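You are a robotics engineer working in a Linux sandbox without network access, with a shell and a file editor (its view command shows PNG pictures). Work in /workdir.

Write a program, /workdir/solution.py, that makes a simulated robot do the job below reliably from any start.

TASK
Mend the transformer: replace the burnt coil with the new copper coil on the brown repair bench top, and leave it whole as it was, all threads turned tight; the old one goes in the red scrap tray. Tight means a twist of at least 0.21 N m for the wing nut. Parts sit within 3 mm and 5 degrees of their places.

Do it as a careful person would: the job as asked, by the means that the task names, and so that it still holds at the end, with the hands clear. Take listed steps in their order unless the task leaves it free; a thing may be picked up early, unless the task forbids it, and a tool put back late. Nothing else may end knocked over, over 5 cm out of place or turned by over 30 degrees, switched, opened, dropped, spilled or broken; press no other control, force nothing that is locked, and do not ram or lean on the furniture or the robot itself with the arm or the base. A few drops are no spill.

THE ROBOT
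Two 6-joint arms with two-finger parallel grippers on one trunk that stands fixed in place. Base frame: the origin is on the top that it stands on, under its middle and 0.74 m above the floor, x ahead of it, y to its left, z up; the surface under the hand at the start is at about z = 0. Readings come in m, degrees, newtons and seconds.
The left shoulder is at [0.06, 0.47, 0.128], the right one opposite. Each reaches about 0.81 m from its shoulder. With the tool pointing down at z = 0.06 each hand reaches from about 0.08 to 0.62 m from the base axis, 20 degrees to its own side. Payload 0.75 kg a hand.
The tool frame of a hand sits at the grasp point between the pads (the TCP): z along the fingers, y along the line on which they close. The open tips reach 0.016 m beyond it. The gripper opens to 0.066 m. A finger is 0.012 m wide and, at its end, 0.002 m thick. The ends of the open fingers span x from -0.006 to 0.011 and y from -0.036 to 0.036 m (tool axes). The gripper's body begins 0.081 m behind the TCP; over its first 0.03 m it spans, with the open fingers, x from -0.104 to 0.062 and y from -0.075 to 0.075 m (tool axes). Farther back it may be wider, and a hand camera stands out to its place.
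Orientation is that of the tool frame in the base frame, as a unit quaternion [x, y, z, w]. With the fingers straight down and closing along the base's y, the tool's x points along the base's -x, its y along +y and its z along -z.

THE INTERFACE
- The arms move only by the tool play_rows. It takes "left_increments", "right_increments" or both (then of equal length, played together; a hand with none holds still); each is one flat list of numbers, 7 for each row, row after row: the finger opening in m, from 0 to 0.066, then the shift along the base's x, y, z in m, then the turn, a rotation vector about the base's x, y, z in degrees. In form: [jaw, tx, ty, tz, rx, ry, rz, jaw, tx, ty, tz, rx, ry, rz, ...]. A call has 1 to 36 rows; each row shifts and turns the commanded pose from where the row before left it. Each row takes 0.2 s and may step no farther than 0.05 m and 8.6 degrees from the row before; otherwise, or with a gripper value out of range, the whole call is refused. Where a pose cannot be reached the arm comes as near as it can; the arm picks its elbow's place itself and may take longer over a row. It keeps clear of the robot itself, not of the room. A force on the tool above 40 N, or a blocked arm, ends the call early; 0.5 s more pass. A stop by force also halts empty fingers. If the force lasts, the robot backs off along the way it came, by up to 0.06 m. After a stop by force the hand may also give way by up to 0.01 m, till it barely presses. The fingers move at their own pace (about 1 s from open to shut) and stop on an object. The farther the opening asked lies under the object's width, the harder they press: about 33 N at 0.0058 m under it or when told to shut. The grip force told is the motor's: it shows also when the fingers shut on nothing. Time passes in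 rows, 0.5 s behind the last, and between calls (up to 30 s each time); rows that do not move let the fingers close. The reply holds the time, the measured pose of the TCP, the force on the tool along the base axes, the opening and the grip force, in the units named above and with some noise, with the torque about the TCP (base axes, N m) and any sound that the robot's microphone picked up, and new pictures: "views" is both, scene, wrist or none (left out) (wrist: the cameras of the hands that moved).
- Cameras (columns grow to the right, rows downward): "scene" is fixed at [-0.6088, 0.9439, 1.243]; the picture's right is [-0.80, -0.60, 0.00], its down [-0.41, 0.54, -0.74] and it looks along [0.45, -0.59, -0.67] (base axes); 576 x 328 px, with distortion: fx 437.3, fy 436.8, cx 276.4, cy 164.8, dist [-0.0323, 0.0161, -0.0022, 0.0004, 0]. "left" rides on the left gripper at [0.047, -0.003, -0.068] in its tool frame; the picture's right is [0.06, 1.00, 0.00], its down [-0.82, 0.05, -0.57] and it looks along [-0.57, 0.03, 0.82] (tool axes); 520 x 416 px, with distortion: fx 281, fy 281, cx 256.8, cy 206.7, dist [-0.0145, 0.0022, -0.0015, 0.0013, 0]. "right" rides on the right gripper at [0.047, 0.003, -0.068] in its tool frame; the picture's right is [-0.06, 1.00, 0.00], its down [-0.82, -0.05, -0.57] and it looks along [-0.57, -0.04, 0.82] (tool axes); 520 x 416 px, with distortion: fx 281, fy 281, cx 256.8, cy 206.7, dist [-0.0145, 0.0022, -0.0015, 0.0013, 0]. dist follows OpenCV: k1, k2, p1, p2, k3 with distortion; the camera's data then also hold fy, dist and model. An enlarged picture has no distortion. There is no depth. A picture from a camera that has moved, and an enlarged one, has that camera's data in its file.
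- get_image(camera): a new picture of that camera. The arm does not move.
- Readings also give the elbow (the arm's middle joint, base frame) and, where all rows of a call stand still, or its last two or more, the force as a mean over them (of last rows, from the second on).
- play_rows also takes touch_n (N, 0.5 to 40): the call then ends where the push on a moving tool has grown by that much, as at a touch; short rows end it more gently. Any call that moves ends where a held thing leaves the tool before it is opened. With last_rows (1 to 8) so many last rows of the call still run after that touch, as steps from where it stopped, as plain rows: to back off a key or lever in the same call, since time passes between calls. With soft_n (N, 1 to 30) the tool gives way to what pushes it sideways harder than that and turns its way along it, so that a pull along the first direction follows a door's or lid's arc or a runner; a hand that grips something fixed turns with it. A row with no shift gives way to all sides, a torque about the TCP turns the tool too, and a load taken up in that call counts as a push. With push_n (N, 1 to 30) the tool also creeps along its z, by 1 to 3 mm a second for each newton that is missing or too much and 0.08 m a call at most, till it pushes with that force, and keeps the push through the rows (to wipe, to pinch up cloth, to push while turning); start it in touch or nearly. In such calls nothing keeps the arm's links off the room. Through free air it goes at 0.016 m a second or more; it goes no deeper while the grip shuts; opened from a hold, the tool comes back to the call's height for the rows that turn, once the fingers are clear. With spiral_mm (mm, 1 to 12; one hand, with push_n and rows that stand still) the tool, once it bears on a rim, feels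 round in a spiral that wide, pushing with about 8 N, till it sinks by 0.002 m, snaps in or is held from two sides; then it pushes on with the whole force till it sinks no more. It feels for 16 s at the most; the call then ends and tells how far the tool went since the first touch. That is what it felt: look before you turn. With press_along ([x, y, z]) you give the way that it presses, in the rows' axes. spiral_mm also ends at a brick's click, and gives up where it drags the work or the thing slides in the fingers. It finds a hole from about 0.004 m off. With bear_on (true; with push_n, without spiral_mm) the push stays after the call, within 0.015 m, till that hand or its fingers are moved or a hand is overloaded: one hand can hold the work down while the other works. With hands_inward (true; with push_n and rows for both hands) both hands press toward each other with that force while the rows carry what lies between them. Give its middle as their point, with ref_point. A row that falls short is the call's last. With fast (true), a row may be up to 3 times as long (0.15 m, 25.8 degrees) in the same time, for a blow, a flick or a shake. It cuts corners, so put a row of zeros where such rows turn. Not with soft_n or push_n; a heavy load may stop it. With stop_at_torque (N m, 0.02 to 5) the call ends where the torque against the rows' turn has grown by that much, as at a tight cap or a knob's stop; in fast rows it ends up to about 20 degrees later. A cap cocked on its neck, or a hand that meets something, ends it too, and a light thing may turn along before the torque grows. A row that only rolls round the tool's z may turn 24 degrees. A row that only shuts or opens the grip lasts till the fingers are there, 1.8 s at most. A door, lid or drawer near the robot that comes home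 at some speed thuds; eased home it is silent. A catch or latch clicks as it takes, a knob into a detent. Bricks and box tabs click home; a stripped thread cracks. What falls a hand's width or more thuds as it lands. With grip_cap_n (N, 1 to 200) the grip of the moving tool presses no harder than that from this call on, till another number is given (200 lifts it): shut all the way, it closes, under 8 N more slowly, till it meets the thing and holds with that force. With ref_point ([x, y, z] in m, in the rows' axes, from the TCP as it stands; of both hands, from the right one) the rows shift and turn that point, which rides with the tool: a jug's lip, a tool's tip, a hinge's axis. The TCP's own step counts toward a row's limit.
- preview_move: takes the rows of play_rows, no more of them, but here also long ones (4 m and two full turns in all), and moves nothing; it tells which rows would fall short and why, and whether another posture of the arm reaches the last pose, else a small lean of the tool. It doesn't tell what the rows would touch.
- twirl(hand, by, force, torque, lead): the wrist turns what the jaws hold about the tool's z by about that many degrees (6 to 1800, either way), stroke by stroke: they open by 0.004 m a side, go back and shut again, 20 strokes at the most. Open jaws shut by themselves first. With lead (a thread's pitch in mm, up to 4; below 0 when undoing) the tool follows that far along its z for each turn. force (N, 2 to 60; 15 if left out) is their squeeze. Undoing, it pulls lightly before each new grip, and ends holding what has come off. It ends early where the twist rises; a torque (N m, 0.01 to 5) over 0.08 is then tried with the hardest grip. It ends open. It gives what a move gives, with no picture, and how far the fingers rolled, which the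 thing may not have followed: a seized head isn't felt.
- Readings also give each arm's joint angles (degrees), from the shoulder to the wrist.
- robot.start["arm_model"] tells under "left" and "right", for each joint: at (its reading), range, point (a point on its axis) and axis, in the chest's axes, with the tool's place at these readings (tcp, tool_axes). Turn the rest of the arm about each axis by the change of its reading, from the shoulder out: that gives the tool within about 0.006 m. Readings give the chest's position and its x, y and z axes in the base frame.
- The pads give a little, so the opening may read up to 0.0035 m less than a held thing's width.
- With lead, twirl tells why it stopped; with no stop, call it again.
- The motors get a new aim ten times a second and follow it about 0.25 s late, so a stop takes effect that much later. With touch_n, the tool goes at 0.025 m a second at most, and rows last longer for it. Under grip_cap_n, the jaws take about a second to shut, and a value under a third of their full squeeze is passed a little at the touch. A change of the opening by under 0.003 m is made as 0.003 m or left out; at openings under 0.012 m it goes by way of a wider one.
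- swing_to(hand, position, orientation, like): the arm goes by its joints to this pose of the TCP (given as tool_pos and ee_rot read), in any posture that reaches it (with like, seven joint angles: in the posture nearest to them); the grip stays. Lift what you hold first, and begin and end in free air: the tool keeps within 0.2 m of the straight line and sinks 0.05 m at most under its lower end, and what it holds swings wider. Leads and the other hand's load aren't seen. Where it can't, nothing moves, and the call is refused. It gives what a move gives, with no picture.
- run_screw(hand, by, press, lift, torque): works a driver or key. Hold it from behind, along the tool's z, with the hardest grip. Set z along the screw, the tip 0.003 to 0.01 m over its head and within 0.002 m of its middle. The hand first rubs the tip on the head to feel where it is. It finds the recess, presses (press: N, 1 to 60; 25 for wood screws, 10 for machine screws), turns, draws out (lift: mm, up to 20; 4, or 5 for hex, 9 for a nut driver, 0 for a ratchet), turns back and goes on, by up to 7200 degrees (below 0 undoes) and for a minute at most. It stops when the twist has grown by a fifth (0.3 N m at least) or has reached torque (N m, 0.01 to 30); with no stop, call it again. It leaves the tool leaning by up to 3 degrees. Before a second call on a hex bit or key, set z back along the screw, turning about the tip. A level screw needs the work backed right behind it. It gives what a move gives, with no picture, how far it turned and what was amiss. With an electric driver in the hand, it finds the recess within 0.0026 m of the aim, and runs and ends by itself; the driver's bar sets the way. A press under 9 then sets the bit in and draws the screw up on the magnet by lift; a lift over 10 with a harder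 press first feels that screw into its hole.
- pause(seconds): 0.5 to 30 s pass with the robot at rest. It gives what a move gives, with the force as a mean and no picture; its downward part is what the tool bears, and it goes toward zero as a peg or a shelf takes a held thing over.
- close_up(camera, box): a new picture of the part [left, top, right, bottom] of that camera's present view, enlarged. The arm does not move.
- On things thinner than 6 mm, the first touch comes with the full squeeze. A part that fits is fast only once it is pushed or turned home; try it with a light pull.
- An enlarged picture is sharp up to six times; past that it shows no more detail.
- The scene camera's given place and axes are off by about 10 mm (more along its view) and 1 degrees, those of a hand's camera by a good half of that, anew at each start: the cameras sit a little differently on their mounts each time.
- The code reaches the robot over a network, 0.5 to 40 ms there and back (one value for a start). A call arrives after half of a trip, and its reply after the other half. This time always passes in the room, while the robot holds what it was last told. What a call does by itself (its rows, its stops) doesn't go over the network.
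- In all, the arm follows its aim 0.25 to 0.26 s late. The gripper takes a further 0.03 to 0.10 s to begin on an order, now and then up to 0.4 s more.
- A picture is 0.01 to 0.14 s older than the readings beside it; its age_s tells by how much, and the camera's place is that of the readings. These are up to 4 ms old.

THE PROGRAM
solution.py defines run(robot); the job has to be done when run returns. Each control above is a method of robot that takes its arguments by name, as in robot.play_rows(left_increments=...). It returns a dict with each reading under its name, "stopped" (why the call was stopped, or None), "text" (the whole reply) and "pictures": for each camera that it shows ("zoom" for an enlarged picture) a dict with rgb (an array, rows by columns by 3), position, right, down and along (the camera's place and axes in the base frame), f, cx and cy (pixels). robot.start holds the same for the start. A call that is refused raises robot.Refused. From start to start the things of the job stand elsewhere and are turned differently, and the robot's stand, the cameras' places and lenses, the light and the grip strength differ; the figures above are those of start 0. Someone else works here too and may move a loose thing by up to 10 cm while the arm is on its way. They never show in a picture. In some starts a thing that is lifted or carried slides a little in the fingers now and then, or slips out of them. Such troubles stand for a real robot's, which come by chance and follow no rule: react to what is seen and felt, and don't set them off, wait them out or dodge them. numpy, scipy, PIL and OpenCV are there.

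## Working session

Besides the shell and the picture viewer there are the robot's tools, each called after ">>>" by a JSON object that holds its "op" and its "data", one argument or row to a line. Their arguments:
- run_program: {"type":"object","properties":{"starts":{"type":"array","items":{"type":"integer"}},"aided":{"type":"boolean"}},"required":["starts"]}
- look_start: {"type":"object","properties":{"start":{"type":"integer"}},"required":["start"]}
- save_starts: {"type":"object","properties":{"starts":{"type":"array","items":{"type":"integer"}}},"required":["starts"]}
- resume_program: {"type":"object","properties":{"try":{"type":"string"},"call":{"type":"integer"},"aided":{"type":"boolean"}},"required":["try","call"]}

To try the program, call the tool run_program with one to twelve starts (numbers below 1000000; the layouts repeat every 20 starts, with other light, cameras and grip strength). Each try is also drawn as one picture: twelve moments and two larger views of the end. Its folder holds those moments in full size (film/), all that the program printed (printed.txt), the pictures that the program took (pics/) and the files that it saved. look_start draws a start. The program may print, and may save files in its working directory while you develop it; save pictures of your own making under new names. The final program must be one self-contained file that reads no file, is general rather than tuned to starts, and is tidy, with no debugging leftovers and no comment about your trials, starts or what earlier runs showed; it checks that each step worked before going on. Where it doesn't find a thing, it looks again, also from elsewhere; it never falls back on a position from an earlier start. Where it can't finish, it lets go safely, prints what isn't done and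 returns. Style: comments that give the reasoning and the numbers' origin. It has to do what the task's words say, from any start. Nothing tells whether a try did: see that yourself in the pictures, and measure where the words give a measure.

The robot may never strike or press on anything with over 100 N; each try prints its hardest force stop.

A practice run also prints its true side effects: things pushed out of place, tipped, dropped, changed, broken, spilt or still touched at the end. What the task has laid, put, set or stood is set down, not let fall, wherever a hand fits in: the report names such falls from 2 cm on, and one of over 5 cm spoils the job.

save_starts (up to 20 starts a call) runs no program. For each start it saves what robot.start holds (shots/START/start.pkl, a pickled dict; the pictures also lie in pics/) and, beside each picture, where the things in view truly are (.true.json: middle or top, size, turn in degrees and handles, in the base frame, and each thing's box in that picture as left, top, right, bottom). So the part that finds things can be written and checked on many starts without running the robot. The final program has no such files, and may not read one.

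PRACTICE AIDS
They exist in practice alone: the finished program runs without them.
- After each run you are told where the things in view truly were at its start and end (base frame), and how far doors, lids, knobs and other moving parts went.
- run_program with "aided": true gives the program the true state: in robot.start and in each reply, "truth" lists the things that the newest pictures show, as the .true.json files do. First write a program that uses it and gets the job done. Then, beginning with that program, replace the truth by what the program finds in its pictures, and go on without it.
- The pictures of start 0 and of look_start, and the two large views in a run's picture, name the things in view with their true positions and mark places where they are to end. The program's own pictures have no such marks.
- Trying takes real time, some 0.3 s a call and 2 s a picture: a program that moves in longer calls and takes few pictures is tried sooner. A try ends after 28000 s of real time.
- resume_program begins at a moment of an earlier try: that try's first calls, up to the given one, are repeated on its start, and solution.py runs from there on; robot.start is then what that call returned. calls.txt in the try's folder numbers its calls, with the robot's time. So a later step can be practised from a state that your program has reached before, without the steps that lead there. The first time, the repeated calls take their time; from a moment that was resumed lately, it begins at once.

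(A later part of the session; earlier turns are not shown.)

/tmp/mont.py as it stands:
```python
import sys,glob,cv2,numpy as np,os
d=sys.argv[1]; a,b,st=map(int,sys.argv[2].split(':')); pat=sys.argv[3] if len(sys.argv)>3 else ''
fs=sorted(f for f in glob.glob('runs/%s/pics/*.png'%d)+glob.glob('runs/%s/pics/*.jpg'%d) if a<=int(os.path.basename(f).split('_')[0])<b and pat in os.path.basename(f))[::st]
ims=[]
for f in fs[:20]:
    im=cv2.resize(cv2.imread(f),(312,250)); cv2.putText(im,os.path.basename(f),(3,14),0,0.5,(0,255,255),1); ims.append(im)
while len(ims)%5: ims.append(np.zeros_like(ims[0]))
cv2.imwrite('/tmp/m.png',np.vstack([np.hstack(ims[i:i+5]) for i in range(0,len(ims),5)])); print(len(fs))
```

```bash
cd /workdir; cat dev/t8.py; for s in 11 8; do sed -n '/DROP/,$p' runs/056_start$s/notes.txt | cut -c1-170 | grep -a -v "^  File\|^    " | head -24; done; grep -n "^CHANNEL\|^BAR" -A7 solution.py | cut -c1-125; C=3 K=1 python3 dev/t8.py runs/056_start11/v0345_search.pkl runs/056_start8/v0355_search.pkl
```

```text
import sys,runpy; sys.path.insert(0,"/workdir")
g=runpy.run_path('/workdir/dev/build.py'); globals().update({k:v for k,v in g.items() if not k.startswith('__')})
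from mont import mont
def load(f):
    u=g['_U'](open(f,'rb')); vs,items,h=u.load(); out=[]
    for jpg,f_,c,T,sol,brown in vs:
        v=View(dict(rgb=cv2.imdecode(jpg,1),f=f_,cx=c[0],cy=c[1],position=T[:3,3],right=T[:3,0],down=T[:3,1],along=T[:3,2])); v.cover.solids=sol; v.brown=brown; out.append(v)
    its=[]
    for s,T in items:
        if isinstance(s,tuple):
            legs,parts=s; s=Shape().add(CORE)
            for x in (-55,0,55)*legs: s.add(LEG,at(x))
            for sh,F in parts: s.add(sh,F)
        its.append((s,T))
    return out,its,h
if __name__=='__main__':
    ims=[]; k=float(os.environ.get('K',1))
    for f in sys.argv[1:]:
        vs,its,h=load(f)
        for v in vs:
            im=draw(v,[] if os.environ.get('RAW') else its,k*520/v.size[0]); cv2.putText(im,f.split('/')[-1][:-4],(3,12),0,0.4,(0,255,255),1); ims.append(im)
    mont(ims,'/tmp/m.png',int(os.environ.get('C',2)))
[334 499] DROP clamp channel core frame [-1.07  0.77 95.45  0.25  0.41  0.04]
[336 502] GRIP 0.0428 0.1
[336 502] MISHAP Missing lay_aside ['clamp channel']
[337 502]  fly right #0 top 0.180 cost 0.0
[340 504]  fly right #0 top 0.182 cost 0.0
[343 509]  fly right #0 top 0.180 cost 0.0
[345 516]    perched 0.69 n1104 [-0.7   0.09 86.92  0.26 -0.2   0.01]
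[345 516]    perched 0.69 n1104 [-0.7   0.1  86.92  0.33 -0.19  0.01]
[345 516]    perched 0.69 n1104 [-0.68  0.11 86.93  0.43 -0.18  0.  ]
[345 516]    perched 0.69 n1104 [-0.7   0.07 86.94  0.1  -0.18  0.02]
[345 516]    perched 0.70 n595 [-3.21 16.07 76.5  80.81 -0.25  0.2 ]
[345 516] LOCATED clamp channel False [177.83 -33.63  75.45  61.84 -63.08 -73.68] was [163.04 -34.31  99.45   0.93   0.39 -90.65]
[345 516] NO PLAN [3010.73 3041.21 3174.41 3225.01]
[345 516] Traceback (most recent call last):
<run_path>.Failed: no hand can get at the clamp channel

[344 519] DROP clamp channel core frame [ 69.85 -13.83 137.68   0.73   1.4   -0.07]
[346 522] GRIP 0.0428 0.0
[346 522] MISHAP Missing lay_aside ['clamp channel']
[347 522]  fly right #0 top 0.180 cost 0.0
[350 524]  fly right #0 top 0.181 cost 0.0
[353 529]  fly right #0 top 0.180 cost 0.0
[355 536]    perched 0.75 n1034 [71.83 -0.07 98.16 69.88  1.41  4.38]
[355 536] LOCATED clamp channel False [ 158.84 -111.05   97.11   54.36  -53.07  -74.16] was [ 145.03 -109.75  136.35    1.5     0.49  -90.96]
[355 536] NO PLAN [ 941.85  942.27  947.35 1047.21]
[355 536] Traceback (most recent call last):
<run_path>.Failed: no hand can get at the clamp channel

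860:BAR = Shape().box((-80, 80), (-14, 14), (0, 16))
861-LEG = Shape().box((-11, 11), (-14, 14), (COIL_Z, LEG_TOP), edges='ts')
862-TRAY = Shape().prism(rounded(75, 60, 9), 0, 30, smooth=True).prism(rounded(72, 57, 6), 4, 30, edges='t')
863-STUD_END = Shape().round(2, -0.1, 0, edges='t')
864-PINS = COIL.only(COIL.points[:, 2] > 53 * MM)
865-END_FOR_END = pose(UP * 52 * MM, rot([np.pi, 0, 0]))
866-# Where a coil's upper flange shows its colour, clear of the bore and the pins.
867-FLANGE = np.array([(x, y, 52) for x in (-18, -6, 0, 6, 18) for y in (-22, 0, 22) if (abs(x) > 12) == (y == 0)]) * MM
```

View /tmp/m.png

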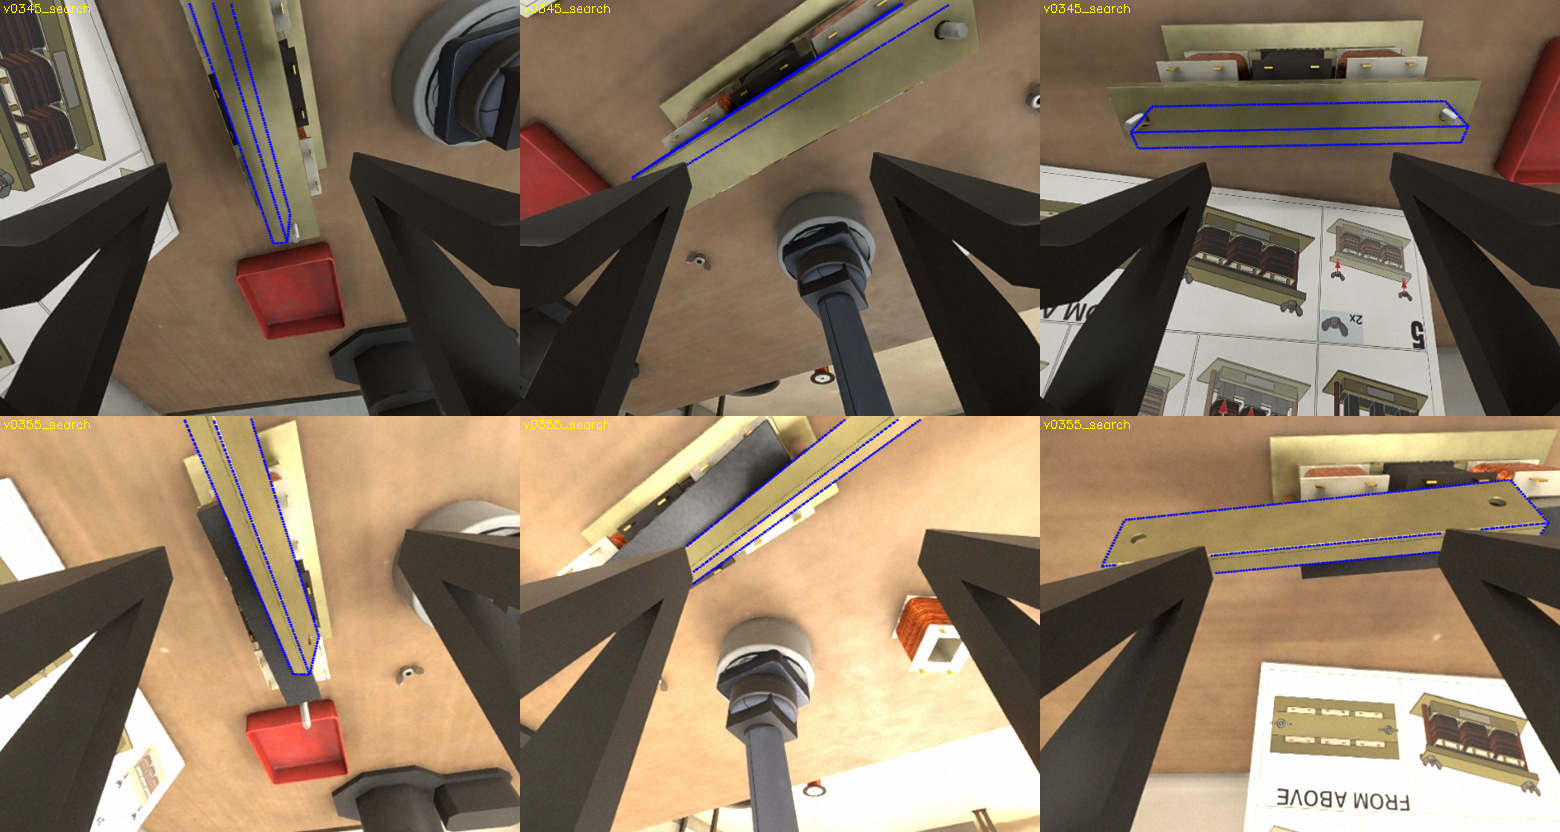

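```bash
cd /workdir; for s in 14 17 6; do echo "== $s"; grep -a "NO PLAN\| plan " runs/056_start$s/notes.txt | tail -2 | cut -c1-150; done; echo == 1; sed -n '/LOCATED burnt/,$p' runs/056_start1/notes.txt | grep -a "LOCATED\|MISHAP\| plan \|gripped\|load \|parking" | cut -c1-175 | head -36; sed -n 1340,1394p solution.py; sed -n 1420,1475p solution.py
```

```text
== 14
[386 604] plan burnt coil #0 1.9 left  twist -21 tilt 10 lean 10 across -0 others [1.9, 82.1, -1.0, -1.0]
[422 668] NO PLAN [188.38 213.05 227.38 229.77 239.52 246.87 261.96 291.15]
== 17
[565 824] plan laminated bar #0 3.0 right  twist 75 tilt 0 lean 0 across 180 others [10.7, 3.0, 23.6, 18.5]
[614 887] NO PLAN [1525.08 1555.13 1598.98 1622.63 1623.86 1637.07 1639.49 1652.86]
== 6
[530 760] plan laminated bar #0 107.0 left MAKESHIFT twist -3 tilt 32 lean 30 across -0 others [636.6, 635.1, 107.0, 154.2]
[556 799] NO PLAN [22540.74 22642.51 24305.66 24397.7 ]
== 1
[465 710] LOCATED burnt coil False [  88.27  332.53    8.69   -3.97    1.69 -177.37] was [223.97  92.84 140.72  -0.24  -1.98 -89.48]
[466 710] plan burnt coil #0 18.4 left MAKESHIFT twist -9 tilt 26 lean 25 across 90 others [18.4, 343.0, 18.4, 201.7]
[478 740] gripped burnt coil None 0.0469 30.0 [-0.36 -0.66  0.36  0.37 -0.26  0.2 ]
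[481 742]    load 0.38 n1450 [-1.05 -1.5  -3.94  1.77  0.15 -0.27] in hand [ -4.25  -9.57 -15.51  20.01  19.67 -88.08]
[481 742] MISHAP Crooked scrap ['']
[482 742] parking burnt coil #0 [-49.3  212.36   0.     0.     0.   156.74]
[487 748]    load 0.32 n1411 [-1.96 -4.21 -3.09  1.23 -0.92  0.14] in hand [ -4.25  -9.57 -15.51  20.01  19.67 -88.08]
[488 748] parking burnt coil #0 [340.06 465.21   0.    -0.    -0.   -91.26]
[493 756]    load 0.42 n1396 [ 4.97 -0.48 -2.4   0.31  0.27 -0.27] in hand [ -3.35  -6.03 -11.21  19.44  19.82 -88.1 ]
[494 756] parking burnt coil #0 [400.05 464.17   0.     0.     0.   -16.38]
[499 762]    load 0.40 n1444 [-0.51 -1.04 -2.29 -0.03  0.28 -0.43] in hand [ -3.93  -8.    -9.59  19.41  19.67 -87.97]
[500 762] parking burnt coil #0 [-103.34  149.34    0.     -0.     -0.   -107.5 ]
[505 770]    load 0.43 n1163 [11.3  -0.61 -3.59  0.03  2.24 -0.29] in hand [ -6.77   1.17  -1.9   18.4   17.34 -88.56]
[509 774]    load 0.47 n1395 [-0.66  0.75  6.7   1.84 -0.84 -0.27] in hand [ -4.27   0.21  -8.59  16.48  19.68 -88.83]
[522 792] plan burnt coil #0 22.4 left MAKESHIFT twist -77 tilt 26 lean 25 across -90 others [28.6, 233.0, 22.4, 149.4]
[527 806] MISHAP Missing scrap ['burnt coil']
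[536 823] LOCATED burnt coil False [-96.   155.87  24.53  60.12 -82.27 -81.94] was [-118.34  170.16  -15.29    6.25    4.74 -107.59]
[537 823] plan burnt coil #0 37.5 left MAKESHIFT twist 102 tilt 5 lean 95 across 90 others [23710.0, 24060.8, 37.5, 167.5]
[553 851] gripped burnt coil None 0.0456 26.8 [ 0.08 -0.24  0.98  0.69 -0.27 -0.16]
[556 853]    load 0.77 n1622 [ 0.06 -0.02  0.04 -0.61  0.28  0.16] in hand [ -3.66  13.56 -31.   -72.42  73.06  66.31]
[556 853] MISHAP Crooked scrap ['']
[557 853] parking burnt coil #0 [-100.8   320.06    0.     -0.     -0.   -126.17]
[563 864]    load 0.74 n1625 [-0.01 -0.02  0.02 -0.55  0.38  0.17] in hand [ -3.68  13.54 -31.01 -72.47  73.04  66.27]
[567 871]    load 0.75 n1626 [-0.02 -0.02 -0.02 -0.55  0.38  0.22] in hand [ -3.68  13.56 -31.02 -72.47  73.07  66.24]
[577 883] plan burnt coil #0 41.6 left MAKESHIFT twist 100 tilt 4 lean 95 across 90 others [22666.0, 23365.9, 41.6, 247.3]
[586 893] gripped burnt coil None 0.0456 26.9 [ 0.11  0.66  0.26  0.28  0.22 -0.21]
[589 896]    load 0.74 n1614 [-0.05  0.    0.2  -0.14  0.07  0.16] in hand [ -3.79  12.68 -30.65 -73.17  73.18  66.42]
[589 896] MISHAP Crooked scrap ['']
[590 896] parking burnt coil #0 [-100.8   320.06    0.     -0.     -0.   -126.68]
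[595 904]    load 0.74 n1617 [-0.   -0.02  0.01 -0.08  0.09  0.15] in hand [ -3.79  12.67 -30.64 -73.19  73.14  66.48]
[599 911]    load 0.74 n1617 [-0.02 -0.02 -0.02 -0.11  0.04  0.14] in hand [ -3.8   12.69 -30.65 -73.2   73.18  66.46]
[608 921] plan burnt coil #0 49.5 left MAKESHIFT twist 99 tilt 1 lean 90 across 90 others [22643.1, 23332.0, 49.5, 253.5]
[617 932] gripped burnt coil None 0.0456 27.1 [-0.31  0.07 -0.81  0.25  0.16 -0.08]
[620 934]    load 0.75 n1620 [ 0.01 -0.02 -0.   -0.03  0.02  0.15] in hand [ -3.8   12.2  -29.48 -69.53  69.39  69.02]
[620 934] MISHAP Crooked scrap ['']
[621 934] parking burnt coil #0 [-100.8   320.06    0.     -0.     -0.   -126.82]


class Planner(Cell):
    """Chooses hands, grips, places and ways that keep clear of everything."""

    def distance(self, P, without=None):
        """How far the points P are from the transformer, the tray and all parts but the given one."""
        room = np.ones(P.shape[:-1])
        if self.core_guess is None:
            return room
        # Base plate, lower yoke, legs and studs.
        for x, size in ((0, (200, 84, 4.5)), (0, (160, 49, COIL_Z)), (0, (132, 28, LEG_TOP)),
                        (-STUD_X, (10, 10, STUD_TOP)), (STUD_X, (10, 10, STUD_TOP))):
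            room = np.minimum(room, outside(P, self.core() @ at(x), np.array(size) * MM))
        for part in self.parts:
            T = self.where(part)
            if part is not without and T is not None:
                distance = outside(P, T, part.size)
                if part is self.tray:
                    hollow = outside(P, T @ at(0, 0, 4), np.array([144, 114, 500]) * MM)
                    distance = np.maximum(distance, -hollow)
                room = np.minimum(room, distance)
        return room

    def clearance(self, P, without=None):
        """How far the points P are from everything on the bench but the given part."""
        return np.minimum(self.bench.clearance(P), self.distance(P, without))

    def crowding(self, poses, points, want, without=None):
        """A cost for each pose: 1 where the points riding on it lack 1 cm of the wanted room, 4 for 2 cm."""
        poses = np.array(poses)
        P = points @ poses[:, :3, :3].transpose(0, 2, 1) + poses[:, None, :3, 3]
        return excess((want - self.clearance(P, without).min(1)) / 0.01)

    @staticmethod
    def strain(hand, T):
        """A cost for an arm that is near a limit at T or once it has lifted a part from there."""
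        _, radius, twist = hand.polar(T)
        stretched = (hand.stretch(pose([*T[:2, 3], 0.19], T)) - 0.555) / 0.02
        folded = (0.22 - radius) / 0.05
        # The last joint ends at 175 degrees.
        twisted, at_stop = (abs(twist) - 70 * DEG) / (50 * DEG), (abs(twist) - 150 * DEG) / (3 * DEG)
        # A tool that leans away from the shoulder straightens the wrist, whose first and last axes then fall together.
        straight = (T[:2, 2] @ -hand.inward(T)[:2] - 0.3) / 0.08
        return excess(np.array([stretched, folded, twisted, at_stop, straight])).sum()

    @staticmethod
    def stoop(T):
        """A cost for a tool that leans so far that the hand's body nears the bench."""
        points = hand_points(OPEN)
        body = apply(T, points[points[:, 2] < -0.04])
        return (excess((0.018 - body[:, 2].min()) / 0.005) + excess((tilt_of(T) - 45 * DEG) / DEG)
                + 1e4 * (T[2, 2] > 0))

    def effort(self, hand, part, T):
        toppled = excess((tilt_of(T) - 20 * DEG) / (5 * DEG)) + 1e4 * (T[2, 2] < 0)
        for cost, grip in onward:
            yield cost + toppled, grip, False
        if part.fitted is not None:
            return
        detour = 15 + parking + min(cost for cost, _ in onward)
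        for grip, cost in part.makeshift_grips():
            tool = T @ grip
            if tool[2, 2] < -0.65:
                touch, rest = part.landing(grip)
                # With each detour it matters more that the next one leaves the part upright.
                cost += 8 * (1 + part.detours) * (1 - rest[2, 2]) + (tilt_of(inv(rest) @ touch) / (20 * DEG)) ** 2
                # The jaws had better close along a level line, above all on a nut, which is so low.
                cost += (tilt_of(tool) / (35 * DEG)) ** 2 + (tool[2, 1] / (0.15 if part.shape is NUT else 0.4)) ** 2
                yield detour + cost + self.stoop(touch @ grip), grip, True

    def plan_grip(self, part, goal=None):
        """The hand and the grip that best take a part to the goal, and whether it has to be laid down on the way."""
        T, options = self.where(part), []
        for hand in self.hands:
            for cost, grip, makeshift in self.grip_options(hand, part, goal):
                misses = sum(np.abs(T @ grip - S).max() < 0.15 for S in part.missed)
                options.append((cost + self.effort(hand, part, T @ grip) + 10 * misses, hand, grip, makeshift))
        options.sort(key=lambda option: option[0])
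        for cost, hand, grip, makeshift in options[:60]:
            if cost > 120:
                break
            self.use(hand)
            if hand.can_work_at(T @ grip):
                return hand, grip, makeshift
        raise Failed('no hand can get at the %s' % part.name)

    def parking(self, hand, part, grip):
        """The costs and the poses of the best free places on the bench where this hand can lay the part."""
        touch, rest = part.landing(grip)
        tool, spots, costs = touch @ grip, [], []
        for twist in np.arange(-100, 101, 25) * DEG:
            turn = twist - heading_of(tool)
            # Neither this grip nor the next one, on a part that still lies, should lean away from the shoulder.
            outward = rz(turn)[0] @ np.c_[tool[:3, 2], -rest[:3, 2]]
            awkward = 0.3 * twist ** 2 + excess((outward - 0.1) / 0.15).sum()
            for azimuth in np.arange(-95, 96, 4) * DEG - hand.sign * np.pi / 2:
                R = rz(azimuth + turn)
                for radius in np.arange(0.22, 0.47, 0.02):
                    spots.append(pose(hand.around(azimuth, radius, 0), R))
                    costs.append(awkward + excess((0.28 - radius) / 0.1))
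        # The nearer the transformer, the better the hand knows its own place.
        spots = np.array(spots)
        costs += np.linalg.norm(spots[:, :3, 3] - self.core()[:3, 3], axis=1) / 0.4
        costs += self.crowding(spots, part.footprint(), 0.045, part)
        best = np.argsort(costs)[:1500]
        spots, costs = spots[best], costs[best]
        costs += self.crowding(spots, apply(tool, hand_points(part.opening)), 0.035, part)
        return [(costs[k], spots[k]) for k in np.argsort(costs)[:40]]

    def fly(self, hand, T, height):
```

```bash
cd /workdir; sed -n 895,1000p solution.py
```

```text
    def corners(self):
        return np.array([(x, y, z) for x, y in CORNERS for z in (0, 2)]) * self.size / 2

    def footprint(self, margin=0.0):
        """Points some 2 cm apart all over the part's underside, widened by the margin."""
        return grid(0.02, *[(-half, half) for half in self.size[:2] / 2 + margin], (0, 0))

    def fit(self, views, guess, spread, pivot=None, **swarm):
        """Lay the part on the views. A long one's sides match anywhere along it, so an end has to match too."""
        fit = Fit(self.shape, views, guess, spread, pivot).search(**swarm)
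        if self.long and fit.match >= self.least:
            ends = self.shape.only(np.abs(self.shape.edges[:, 3]) < 0.5)
            slid = max((fit.T @ at(x) for x in range(-90, 91)), key=lambda T: evidence(ends, views[:1], T))
            if apart(slid, fit.T) > 3 * MM:
                other = Fit(self.shape, views, slid, spread, pivot).search(**swarm)
                fit = max(fit, other, key=lambda f: 3 * f.match + evidence(ends, views, f.T))
            fit.match *= evidence(ends, views, fit.T) > 0.25
        return fit

    def grip(self, lean=0.0):
        """The tool's pose in the part's frame. A nut is held on the wrist's axis, so that the wrist can spin it."""
        aside = 0 if self.shape is NUT else PAD
        return down([0, 0, self.tips], 0) @ pose(R=rot([0, -lean, 0])) @ pose([-aside, 0, -TIPS])

    def working_grips(self):
        """The grips with which the part can be fitted, and what each costs. Leaning extends the reach for a coil."""
        for lean in np.arange(-20, 21, 5) * DEG if self.shape is COIL else [0.0]:
            for turn in (np.eye(4), HALF_TURN):
                yield turn @ self.grip(lean), (lean / (12 * DEG)) ** 2

    def makeshift_grips(self):
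        """Grips from all round, good enough to bring the part to a better place or nearer to upright."""
        # The fingertips go some mm beyond the part's waist, closing along these lines and leaning up to so far.
        waist, beyond, turns, most = {COIL: (26, 3, [0, 90], 180), NUT: (11.3, 4, [-20, -10, 0, 10, 20], 180),
                                      BAR: (8, 3, [0], 30), CHANNEL: (6.5, 3, [0], 30)}[self.shape]
        for turn in np.radians(turns + [turn + 180 for turn in turns]):
            for lean in np.arange(-most, most + 1, 5) * DEG:
                grip = down(UP * waist * MM, turn) @ pose(R=rot([0, lean, 0])) @ pose([-PAD, 0, beyond * MM - TIPS])
                yield grip, (np.sin(2 * turn) / 0.7) ** 2

    def lying(self, turn):
        """The part turned by this rotation vector, its middle over the origin and its lowest point at zero."""
        R = rot(turn)
        return pose([*-(R @ self.centre)[:2], -self.shape.bottom(pose(R=R))], R)

    def rests(self):
        """The ways in which the part can lie on a level top, upright first."""
        turns = {COIL: [(0, 90), (0, -90), (90, 0), (-90, 0), (180, 0)], NUT: [(0, 90), (0, -90), (180, 0)],
                 BAR: [(90, 0)], CHANNEL: [(180, 0)], TRAY: []}[self.shape]
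        return [self.lying(np.radians([*turn, 0])) for turn in [(0, 0)] + turns]

    def landing(self, grip):
        """The most upright way to set the part down from this grip: its pose as it touches, and once it rests.

        The hand can lean 42 degrees before its camera meets the bench, and 22 more are made
        up by the part, which falls back on its base from well beyond that.
        """
        axis = grip[:3, 1] * [1, 1, 0] / np.hypot(*grip[:2, 1])
        lean = np.arctan2(np.cross(UP, grip[:3, 2]) @ axis, -grip[2, 2])
        rest = np.sign(lean) * np.ceil((abs(lean) - 64 * DEG) / (np.pi / 2)) * np.pi / 2
        return self.lying(axis * np.clip(rest, lean - 42 * DEG, lean + 42 * DEG)), self.lying(axis * rest)


# ---------------------------------------------------------------- room on the bench

class Bench:
    """What stands on the bench: columns of 1 cm cubes that no picture has shown to be empty."""

    # The map covers the arms' reach, up to 0.28 m high.
    STEP, CORNER = 0.01, np.array([-0.35, -0.55, 0.0])
    cubes = CORNER + STEP * np.stack(np.indices((90, 110, 28)), -1)

    def __init__(self):
        self.votes = np.zeros(self.cubes.shape[:3], np.int16)
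        self.room = None

    def carve(self, view):
        """A cube is empty if the bench shows through it; 3 pixels allow for the camera's error."""
        self.votes += view.sample(cv2.erode(np.uint8(view.bare), np.ones((7, 7))), self.cubes)
        self.room = None

    def forget(self, T, size):
        """Take a thing off the map whose shape and place are known better."""
        near = np.all(np.abs(apply(inv(T), self.cubes[:, :, 0])[..., :2]) < size[:2] / 2 + 0.02, -1)
        self.votes[near], self.room = 9, None

    def block(self, P, height):
        """Put something on the map that has turned up at the points P."""
        for i, j, _ in np.round((P - self.CORNER) / self.STEP).astype(int):
            self.votes[i:i + 1, j:j + 1, :int(height / self.STEP)] = 0
        self.room = None

    def clearance(self, P):
        """How far the points P are from what is on the map; below zero inside it."""
        if self.room is None:
            solid = np.cumprod(self.votes == 0, 2) > 0
            # Shaded floor can pass for bench in one picture, so it takes two to vouch for a place.
            solid[..., 0] |= self.votes[..., 0] < 2
            solid = np.pad(solid, ((0, 0), (0, 0), (0, 25)))
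            # The robot's mast leans back from the origin over bench that looks bare.
            x, y, _ = self.cubes[:, :, 0].transpose(2, 0, 1)
            solid[(np.abs(x + 0.07) < 0.075) & (np.abs(y) < 0.025)] = True
            # Beyond the map may stand a wall.
            solid[[0, -1]] = True
            outer, inner = ndimage.distance_transform_edt(~solid), ndimage.distance_transform_edt(solid)
            self.room = (outer - 0.5 * inner) * self.STEP
```

```bash
cd /workdir; sed -n 1475,1516p solution.py; echo ...; sed -n 1795,1960p solution.py
```

```text
    def fly(self, hand, T, height):
        """Bring the tool to T, no lower on the way than the height, and higher where things stand in it."""
        points = hand_points(max(hand.width, hand.jaw))
        if hand.held:
            load = np.vstack([hand.held.footprint(), hand.held.corners])
            points = np.vstack([points, apply(hand.held.in_hand, load)])

        def cost(route):
            poses = [moved(A, gap(A, B) * s) for A, B in zip(route[1:-2], route[2:-1])
                     for s in np.linspace(0, 1, 2 + int(apart(A, B) / 0.03))] + route[1:2]
            length = sum(apart(A, B) for A, B in zip(route, route[1:]))
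            return self.crowding(poses, points, 0.02).max() + max(S[2, 3] for S in route) / 0.1 + length / 2

        for _ in range(3):
            routes = sorted((hand.route(T, height + extra, round_about) for round_about in (False, True)
                             for extra in np.arange(0, max(0.37 - height, 0.01), 0.03)), key=cost)
            usable = (route for route in routes if cost(route) < cost(routes[0]) + 3 and hand.reaches(route[1:]))
            route = next(usable, routes[0])
            stopped = hand.move(*route[1:])
            if hand.held:
                hand.check_grip()
            if not stopped or (stopped == SHORT and apart(hand.tool(), T) < 0.03):
                return
            # Back off and try a higher way.
            hand.move(shifted(hand.tool(), 0.03 * (hand.inward(hand.tool()) + UP)))
            height = max(height, hand.tool()[2, 3]) + 0.02
        raise Failed('the way of the %s hand is blocked' % hand.side)

    def rest(self, hand):
        """Take the hand up and toward its own shoulder, clear of the work and of the other hand."""
        T = down([0.14, hand.sign * 0.28, 0.24], -hand.sign * 75 * DEG)
        if apart(hand.tool(), T) > 0.075:
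            self.fly(hand, T, 0.2)

    def use(self, hand):
        """Only one hand works at a time; the other waits on its own side."""
        for other in self.hands:
            if other is not hand:
                self.rest(other)


# ---------------------------------------------------------------- looking
...
        fit = max(fits, key=lambda f: f.match)
        if fit.match < part.least:
            raise Missing(part)
        if part is self.new and part.fitted is None and self.upset(views, fit.T, 0.15):
            part.T = fit.T @ END_FOR_END
            raise Crooked(hand)
        if part.fitted is None:
            part.T = fit.T
        elif part.shape is NUT:
            part.fitted = pose([*part.seat[:2, 3], self.gauge(views, fit.T)], rz(yaw_of(inv(self.core()) @ fit.T)))
        else:
            part.fitted = inv(self.core()) @ fit.T

    def gauge(self, views, T):
        """The height of a nut seen at T, from how far the stud's end stands out of it: that is good to 0.1 mm."""
        height = (inv(self.core()) @ T)[2, 3]
        for view in views:
            view.cover = Shape().add(NUT, T)
        spread = spread_along(T, np.r_[0.05 * MM, 0.05 * MM, 1.2 * MM, [0.01 * DEG] * 3])
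        end = Fit(STUD_END, views, T @ pose(UP * (STUD_TOP * MM - height)), spread).search()
        # The stud's end stands 15.13 mm above the underside of a nut that is home.
        return (NUT_Z + 15.13) * MM - (inv(T) @ end.T)[2, 3] if end.match > 0.4 else height

    def see_load(self, hand, core=False):
        """Look how the part sits in the hand and, if asked, where the transformer is under it. Returns the view."""
        hand.check_grip()
        part = hand.held
        views = hand.inspect(part, hand.tool() @ part.in_hand)
        fit = hand.learn_load(views)
        if core:
            if not fit.good:
                raise Crooked(hand)
            self.see_core(hand, views)
        return views[0]


# ---------------------------------------------------------------- handling

class Fitter(Scout):
    """Takes parts up, lays them down and fits them."""

    def holder(self, part):
        return next((hand for hand in self.hands if hand.held is part), None)

    def over(self, part, T, margin):
        """The tool's pose T raised, in the plane of its pads, till the fingers are this far over the part."""
        up = UP - T[2, 1] * T[:3, 1]
        top = apply(self.where(part), part.corners)[:, 2].max()
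        return shifted(T, up * (top + margin - apply(T, [PAD, 0, TIPS])[2]) / up[2])

    def take(self, hand, part, grip):
        """Come down on the part, with two looks on the way in case it has been moved, and lift it."""
        hand.jaw = part.opening
        self.fly(hand, self.over(part, self.where(part) @ grip, 0.037), SAFE + 0.03)
        self.see(hand, part)
        stopped = hand.place(self.over(part, self.where(part) @ grip, 0.012),
                             tol=1.5 * MM, tol_z=3 * MM, tilt=1.5 * DEG, yaw=1.5 * DEG)
        self.see(hand, part)
        goal = self.where(part) @ grip
        # No fingertip may be sent below what the part lies on.
        floor = part.shape.bottom(self.where(part)) + 1.5 * MM
        goal = shifted(goal, UP * max(floor - apply(goal, hand_points(part.opening))[:, 2].min(), 0))
        stopped = stopped or hand.place(goal, tol=0.9 * MM, tol_z=1.3 * MM)
        arrived = stopped in (None, SHORT) and apart(goal, hand.tool()) < 4 * MM
        if arrived and part.shape is NUT and tilt_of(self.where(part)) > 45 * DEG:
            # One wing of a lying nut is flat on the bench, so the fingertips have to be there too.
            self.press(hand, 4 * MM, 3)
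            hand.relax()
        # The full squeeze comes at 5.8 mm under the width; the pads then read up to 3.5 mm less than that width.
        width = np.ptp(part.shape.points @ grip[:3, 1])
        if arrived:
            hand.grip(width - 9 * MM)
        if not arrived or not width - 5 * MM < hand.width < width + 2 * MM:
            part.missed.append(goal)
            self.let_go(hand, part)
            raise Missing(part)
        self.lift(hand, part)

    def fetch(self, part, goal=None):
        """Take up a part that is to go to the goal. Returns the hand that holds it."""
        hand = self.holder(part)
        if hand is None:
            hand, grip, makeshift = self.plan_grip(part, goal)
            self.take(hand, part, grip)
            part.missed, part.detours = [], (part.detours + 1) * makeshift
            if makeshift:
                raise Crooked(hand)
        return hand

    def lift(self, hand, part):
        """Raise the part in the jaws slowly and straight up, until it is clear of its guide."""
        T = self.where(part)
        rise = 0.03 if part.fitted is None else max(part.entry - T[2, 3], 0) + 0.012
        part.in_hand = inv(hand.tool()) @ T
        part.fitted, part.T, part.moved = None, None, True
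        hand.hold(part)
        hand.check_grip()
        hand.move(shifted(hand.tool(), UP * rise), step=0.006)
        self.see_load(hand)

    def carry(self, hand, T):
        """Bring the held part to T, its foot higher than the studs on the way."""
        goal = T @ inv(hand.held.in_hand)
        self.fly(hand, goal, SAFE + goal[2, 3] - T[2, 3])

    def press(self, hand, step=8 * MM, most=6):
        """Lower the hand until it, or what it holds, rests."""
        for _ in range(most):
            went = hand.dip(step, rows=3)
            if went < 0.3 * step:
                break
        if hand.held:
            hand.check_grip()

    def let_go(self, hand, part):
        hand.hold(None)
        hand.relax()
        hand.grip(part.opening)
        hand.move(self.over(part, hand.tool(), 0.015), step=0.008)

    def set_down(self, hand, spot):
        """Lower the held part on the spot till it rests, let go, and look where it is."""
        part = hand.held
        self.carry(hand, shifted(spot @ part.landing(inv(part.in_hand))[0], UP * 0.04))
        self.see_load(hand)
        touch, rest = part.landing(inv(part.in_hand))
        hand.place(shifted(spot @ touch, UP * 0.008) @ inv(part.in_hand),
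                   tol=4 * MM, tol_z=3 * MM, tilt=1.5 * DEG, yaw=3 * DEG)
        self.press(hand)
        part.T = hand.tool() @ part.in_hand @ inv(touch) @ rest
        self.let_go(hand, part)
        self.see(hand, part)

    def park(self, hand):
        """Lay the held part on a place that is seen to be free just before."""
        part = hand.held
        for _ in range(4):
            grip = inv(part.in_hand)
            landing = part.landing(grip)[0] @ grip
            spots = [spot for _, spot in self.parking(hand, part, grip)]
            spot = next((spot for spot in spots if hand.can_work_at(spot @ landing)), spots[0])
            # The load would hide the place from straight above it.
            tool = spot @ landing
            above = down(tool[:3, 3] + UP * SAFE, heading_of(tool))
            beside = sorted((above @ pose([x, y, 0]) for x in (0, 0.04) for y in (-0.09, 0.09)),
                            key=lambda T: self.effort(hand, part, T))
            self.fly(hand, next(filter(hand.can_work_at, beside), above), above[2, 3])
            P = apply(spot, part.footprint(0.015))
            other, bare = self.see_load(hand).cluttered(P)
            # A few odd points may be glints or the edges of shadows.
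            if other.sum() <= 0.15 * bare.sum():
                break
            self.bench.block(P[other], 0.07)
        self.set_down(hand, spot)

    def fit_on(self, hand):
        """Set the held part on its seat; it stays in the jaws."""
        part = hand.held
        seat = self.core() @ part.seat
        if part.shape is NUT:
            # The wrist is wound up, ready for the first stroke.
            seat = inv(self.core()) @ self.facing(hand, seat, inv(part.in_hand), np.pi / 2)
        else:
            seat = inv(self.core()) @ self.best_way(hand, part, seat, inv(part.in_hand))[1]
        # The part may be off by half of its play of 1 mm, at its ends too.
        yaw = 0.5 * MM / (part.size[0] / 2)
```

```bash
cd /workdir; cat dev/exp_job.py; sed -n 846,859p solution.py; sed -n 868,894p solution.py; grep -n "^def hand_points" -A26 solution.py; grep -n "^class \|    def " solution.py | sed -n '1,200p' | awk -F'def |class ' '{printf "%s ", $2}' | sed 's/(self[^)]*)://g; s/  */ /g' | cut -c1-1500
```

```text
RESUME=None
STOP=None
def run(robot):
    import traceback
    robot=Logged(robot)
    if RESUME: c=restore(robot,RESUME)
    else:
        c=Job(robot); c.sv=View(robot.start['pictures']['scene']); c.step=0; c.clock=0
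    try:
        for k,step in enumerate(c.steps()):
            if k<c.step: continue
            c.persist(*step[1:]); c.step+=1; checkpoint(c,'%02d'%k)
            if k==STOP: break
        print('done',c.step)
    except Exception as e:
        print('step',c.step,repr(e)); note(c,traceback.format_exc())
    finally:
        robot.save()
def hand_points(width, step=24):
    """Points on the outside of a hand, in its tool frame: fingers, rail, camera, bracket and wrist."""
    half = width / 2 / MM
    fingers = [(x, side * (half + y), 16 - 61 * s) for s in np.linspace(0, 1, 2 + 60 // step)
               for x in (-1 - 23 * s, 9 + 12 * s) for y in (6 * s, 1 + 28 * s) for side in (-1, 1)]
    # What can meet small things is the underside; for tall ones the corners above it will do.
    below = [((-32, 32), (-75, 75), (-50, -50)), ((32, 62), (-18, 18), (-58, -58)),
             ((62, 62), (-18, 18), (-100, -58)), ((-104, -32), (-24, 24), (-81, -81))]
    above = [((-32, 32), (-75, 75), (-130, -90)), ((-104, -104), (-24, 24), (-130, -130)),
             ((-35, 35), (-35, 35), (-200, -200))]
    return np.vstack([fingers] + [grid(step, *box) for box in below] + [grid(75, *box) for box in above]) * MM


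COIL, NUT, CHANNEL, CORE = coil_shape(), nut_shape(), channel_shape(), core_shape()


class Part:
    """A loose thing of the job. It is fitted (a pose in the transformer's frame), or lies at T, or is in_hand.

    The seat is its place in the transformer. The rest is given in mm: its size, the opening with
    which a hand comes to it, how far up it the fingertips hold it, and the height at which it meets
    the guide that leads it to its seat. Its weight (N) makes the arm sag.
    """

    def __init__(self, name, shape, seat, size, opening=0, tips=0, entry=0, weight=0.0):
        self.name, self.shape, self.seat, self.weight = name, shape, seat, weight
        self.size = np.array(size) * MM
        self.opening, self.tips, self.entry = opening * MM, tips * MM, entry * MM
        self.long = shape in (BAR, CHANNEL)
        # The least match at which it counts as seen; a nut is small and shiny.
        self.least = 0.35 if shape is NUT else 0.45
        self.fitted, self.T, self.in_hand = seat, None, None
        self.moved = False
        # The grips that have failed on it, and how often in a row it had to be laid down for a better one.
        self.missed, self.detours = [], 0

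    @property
    def centre(self):
        return UP * self.size[2] / 2

    @property
846:def hand_points(width, step=24):
847-    """Points on the outside of a hand, in its tool frame: fingers, rail, camera, bracket and wrist."""
848-    half = width / 2 / MM
849-    fingers = [(x, side * (half + y), 16 - 61 * s) for s in np.linspace(0, 1, 2 + 60 // step)
850-               for x in (-1 - 23 * s, 9 + 12 * s) for y in (6 * s, 1 + 28 * s) for side in (-1, 1)]
851-    # What can meet small things is the underside; for tall ones the corners above it will do.
852-    below = [((-32, 32), (-75, 75), (-50, -50)), ((32, 62), (-18, 18), (-58, -58)),
853-             ((62, 62), (-18, 18), (-100, -58)), ((-104, -32), (-24, 24), (-81, -81))]
854-    above = [((-32, 32), (-75, 75), (-130, -90)), ((-104, -104), (-24, 24), (-130, -130)),
855-             ((-35, 35), (-35, 35), (-200, -200))]
856-    return np.vstack([fingers] + [grid(step, *box) for box in below] + [grid(75, *box) for box in above]) * MM
857-
858-
859-COIL, NUT, CHANNEL, CORE = coil_shape(), nut_shape(), channel_shape(), core_shape()
860-BAR = Shape().box((-80, 80), (-14, 14), (0, 16))
861-LEG = Shape().box((-11, 11), (-14, 14), (COIL_Z, LEG_TOP), edges='ts')
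862-TRAY = Shape().prism(rounded(75, 60, 9), 0, 30, smooth=True).prism(rounded(72, 57, 6), 4, 30, edges='t')
863-STUD_END = Shape().round(2, -0.1, 0, edges='t')
864-PINS = COIL.only(COIL.points[:, 2] > 53 * MM)
865-END_FOR_END = pose(UP * 52 * MM, rot([np.pi, 0, 0]))
866-# Where a coil's upper flange shows its colour, clear of the bore and the pins.
867-FLANGE = np.array([(x, y, 52) for x in (-18, -6, 0, 6, 18) for y in (-22, 0, 22) if (abs(x) > 12) == (y == 0)]) * MM
868-
869-
870-class Part:
871-    """A loose thing of the job. It is fitted (a pose in the transformer's frame), or lies at T, or is in_hand.
872-
Failed(Exception): Crooked(Exception): Missing(Exception): Lost(Exception): Arm: __init__ chain fk ik read rows sync polar around inward stretch led aim roll_rows track go dip relax settle(self, T, tol, tol_z=1.5 * MM, tilt=1 * DEG, yaw=1 * DEG, point=(0, 0, 0)): nudge(A, e): Shape: __init__ points line prism(self, outline, z0, z1, T=np.eye(4), smooth=False, edges='tbs', taper=1.0): box round hull add(self, other, T=np.eye(4), edges=True): only bottom hides View: __init__ project inside on_bench sample shows vivid colour regions wood bare tint cluttered distance_maps edge_cost outline normals steps_across Fit: __init__ T search turns(X): cost(X, cut): refine(self, widths=(3.0, 1.5, 0.9)): place(points): Part: __init__ centre corners footprint fit grip working_grips makeshift_grips lying rests landing Bench: __init__ carve forget block clearance Hand(Arm): __init__ fading tool twist eye reading_for aim move place route station(s, radius, lowest): reaches can_work_at grip hold check_grip look inspect posed learn_mount learn_pose learn_load Cell: __init__ call core where above_core assembly reset_core age learn offset(state): slopes(state): Planner(Cell): distance clearance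 crowding strain(hand, T): stoop(T): effort best_way facing(hand, T, grip, twist): grip_options plan_grip parking fly cost(route): rest use Scout(Planner): sketch find_core calibrate scan circle nearest credible upset(views, T, margin=0.0): spot strangers shade survey perched search starts(view): locate see_co
```

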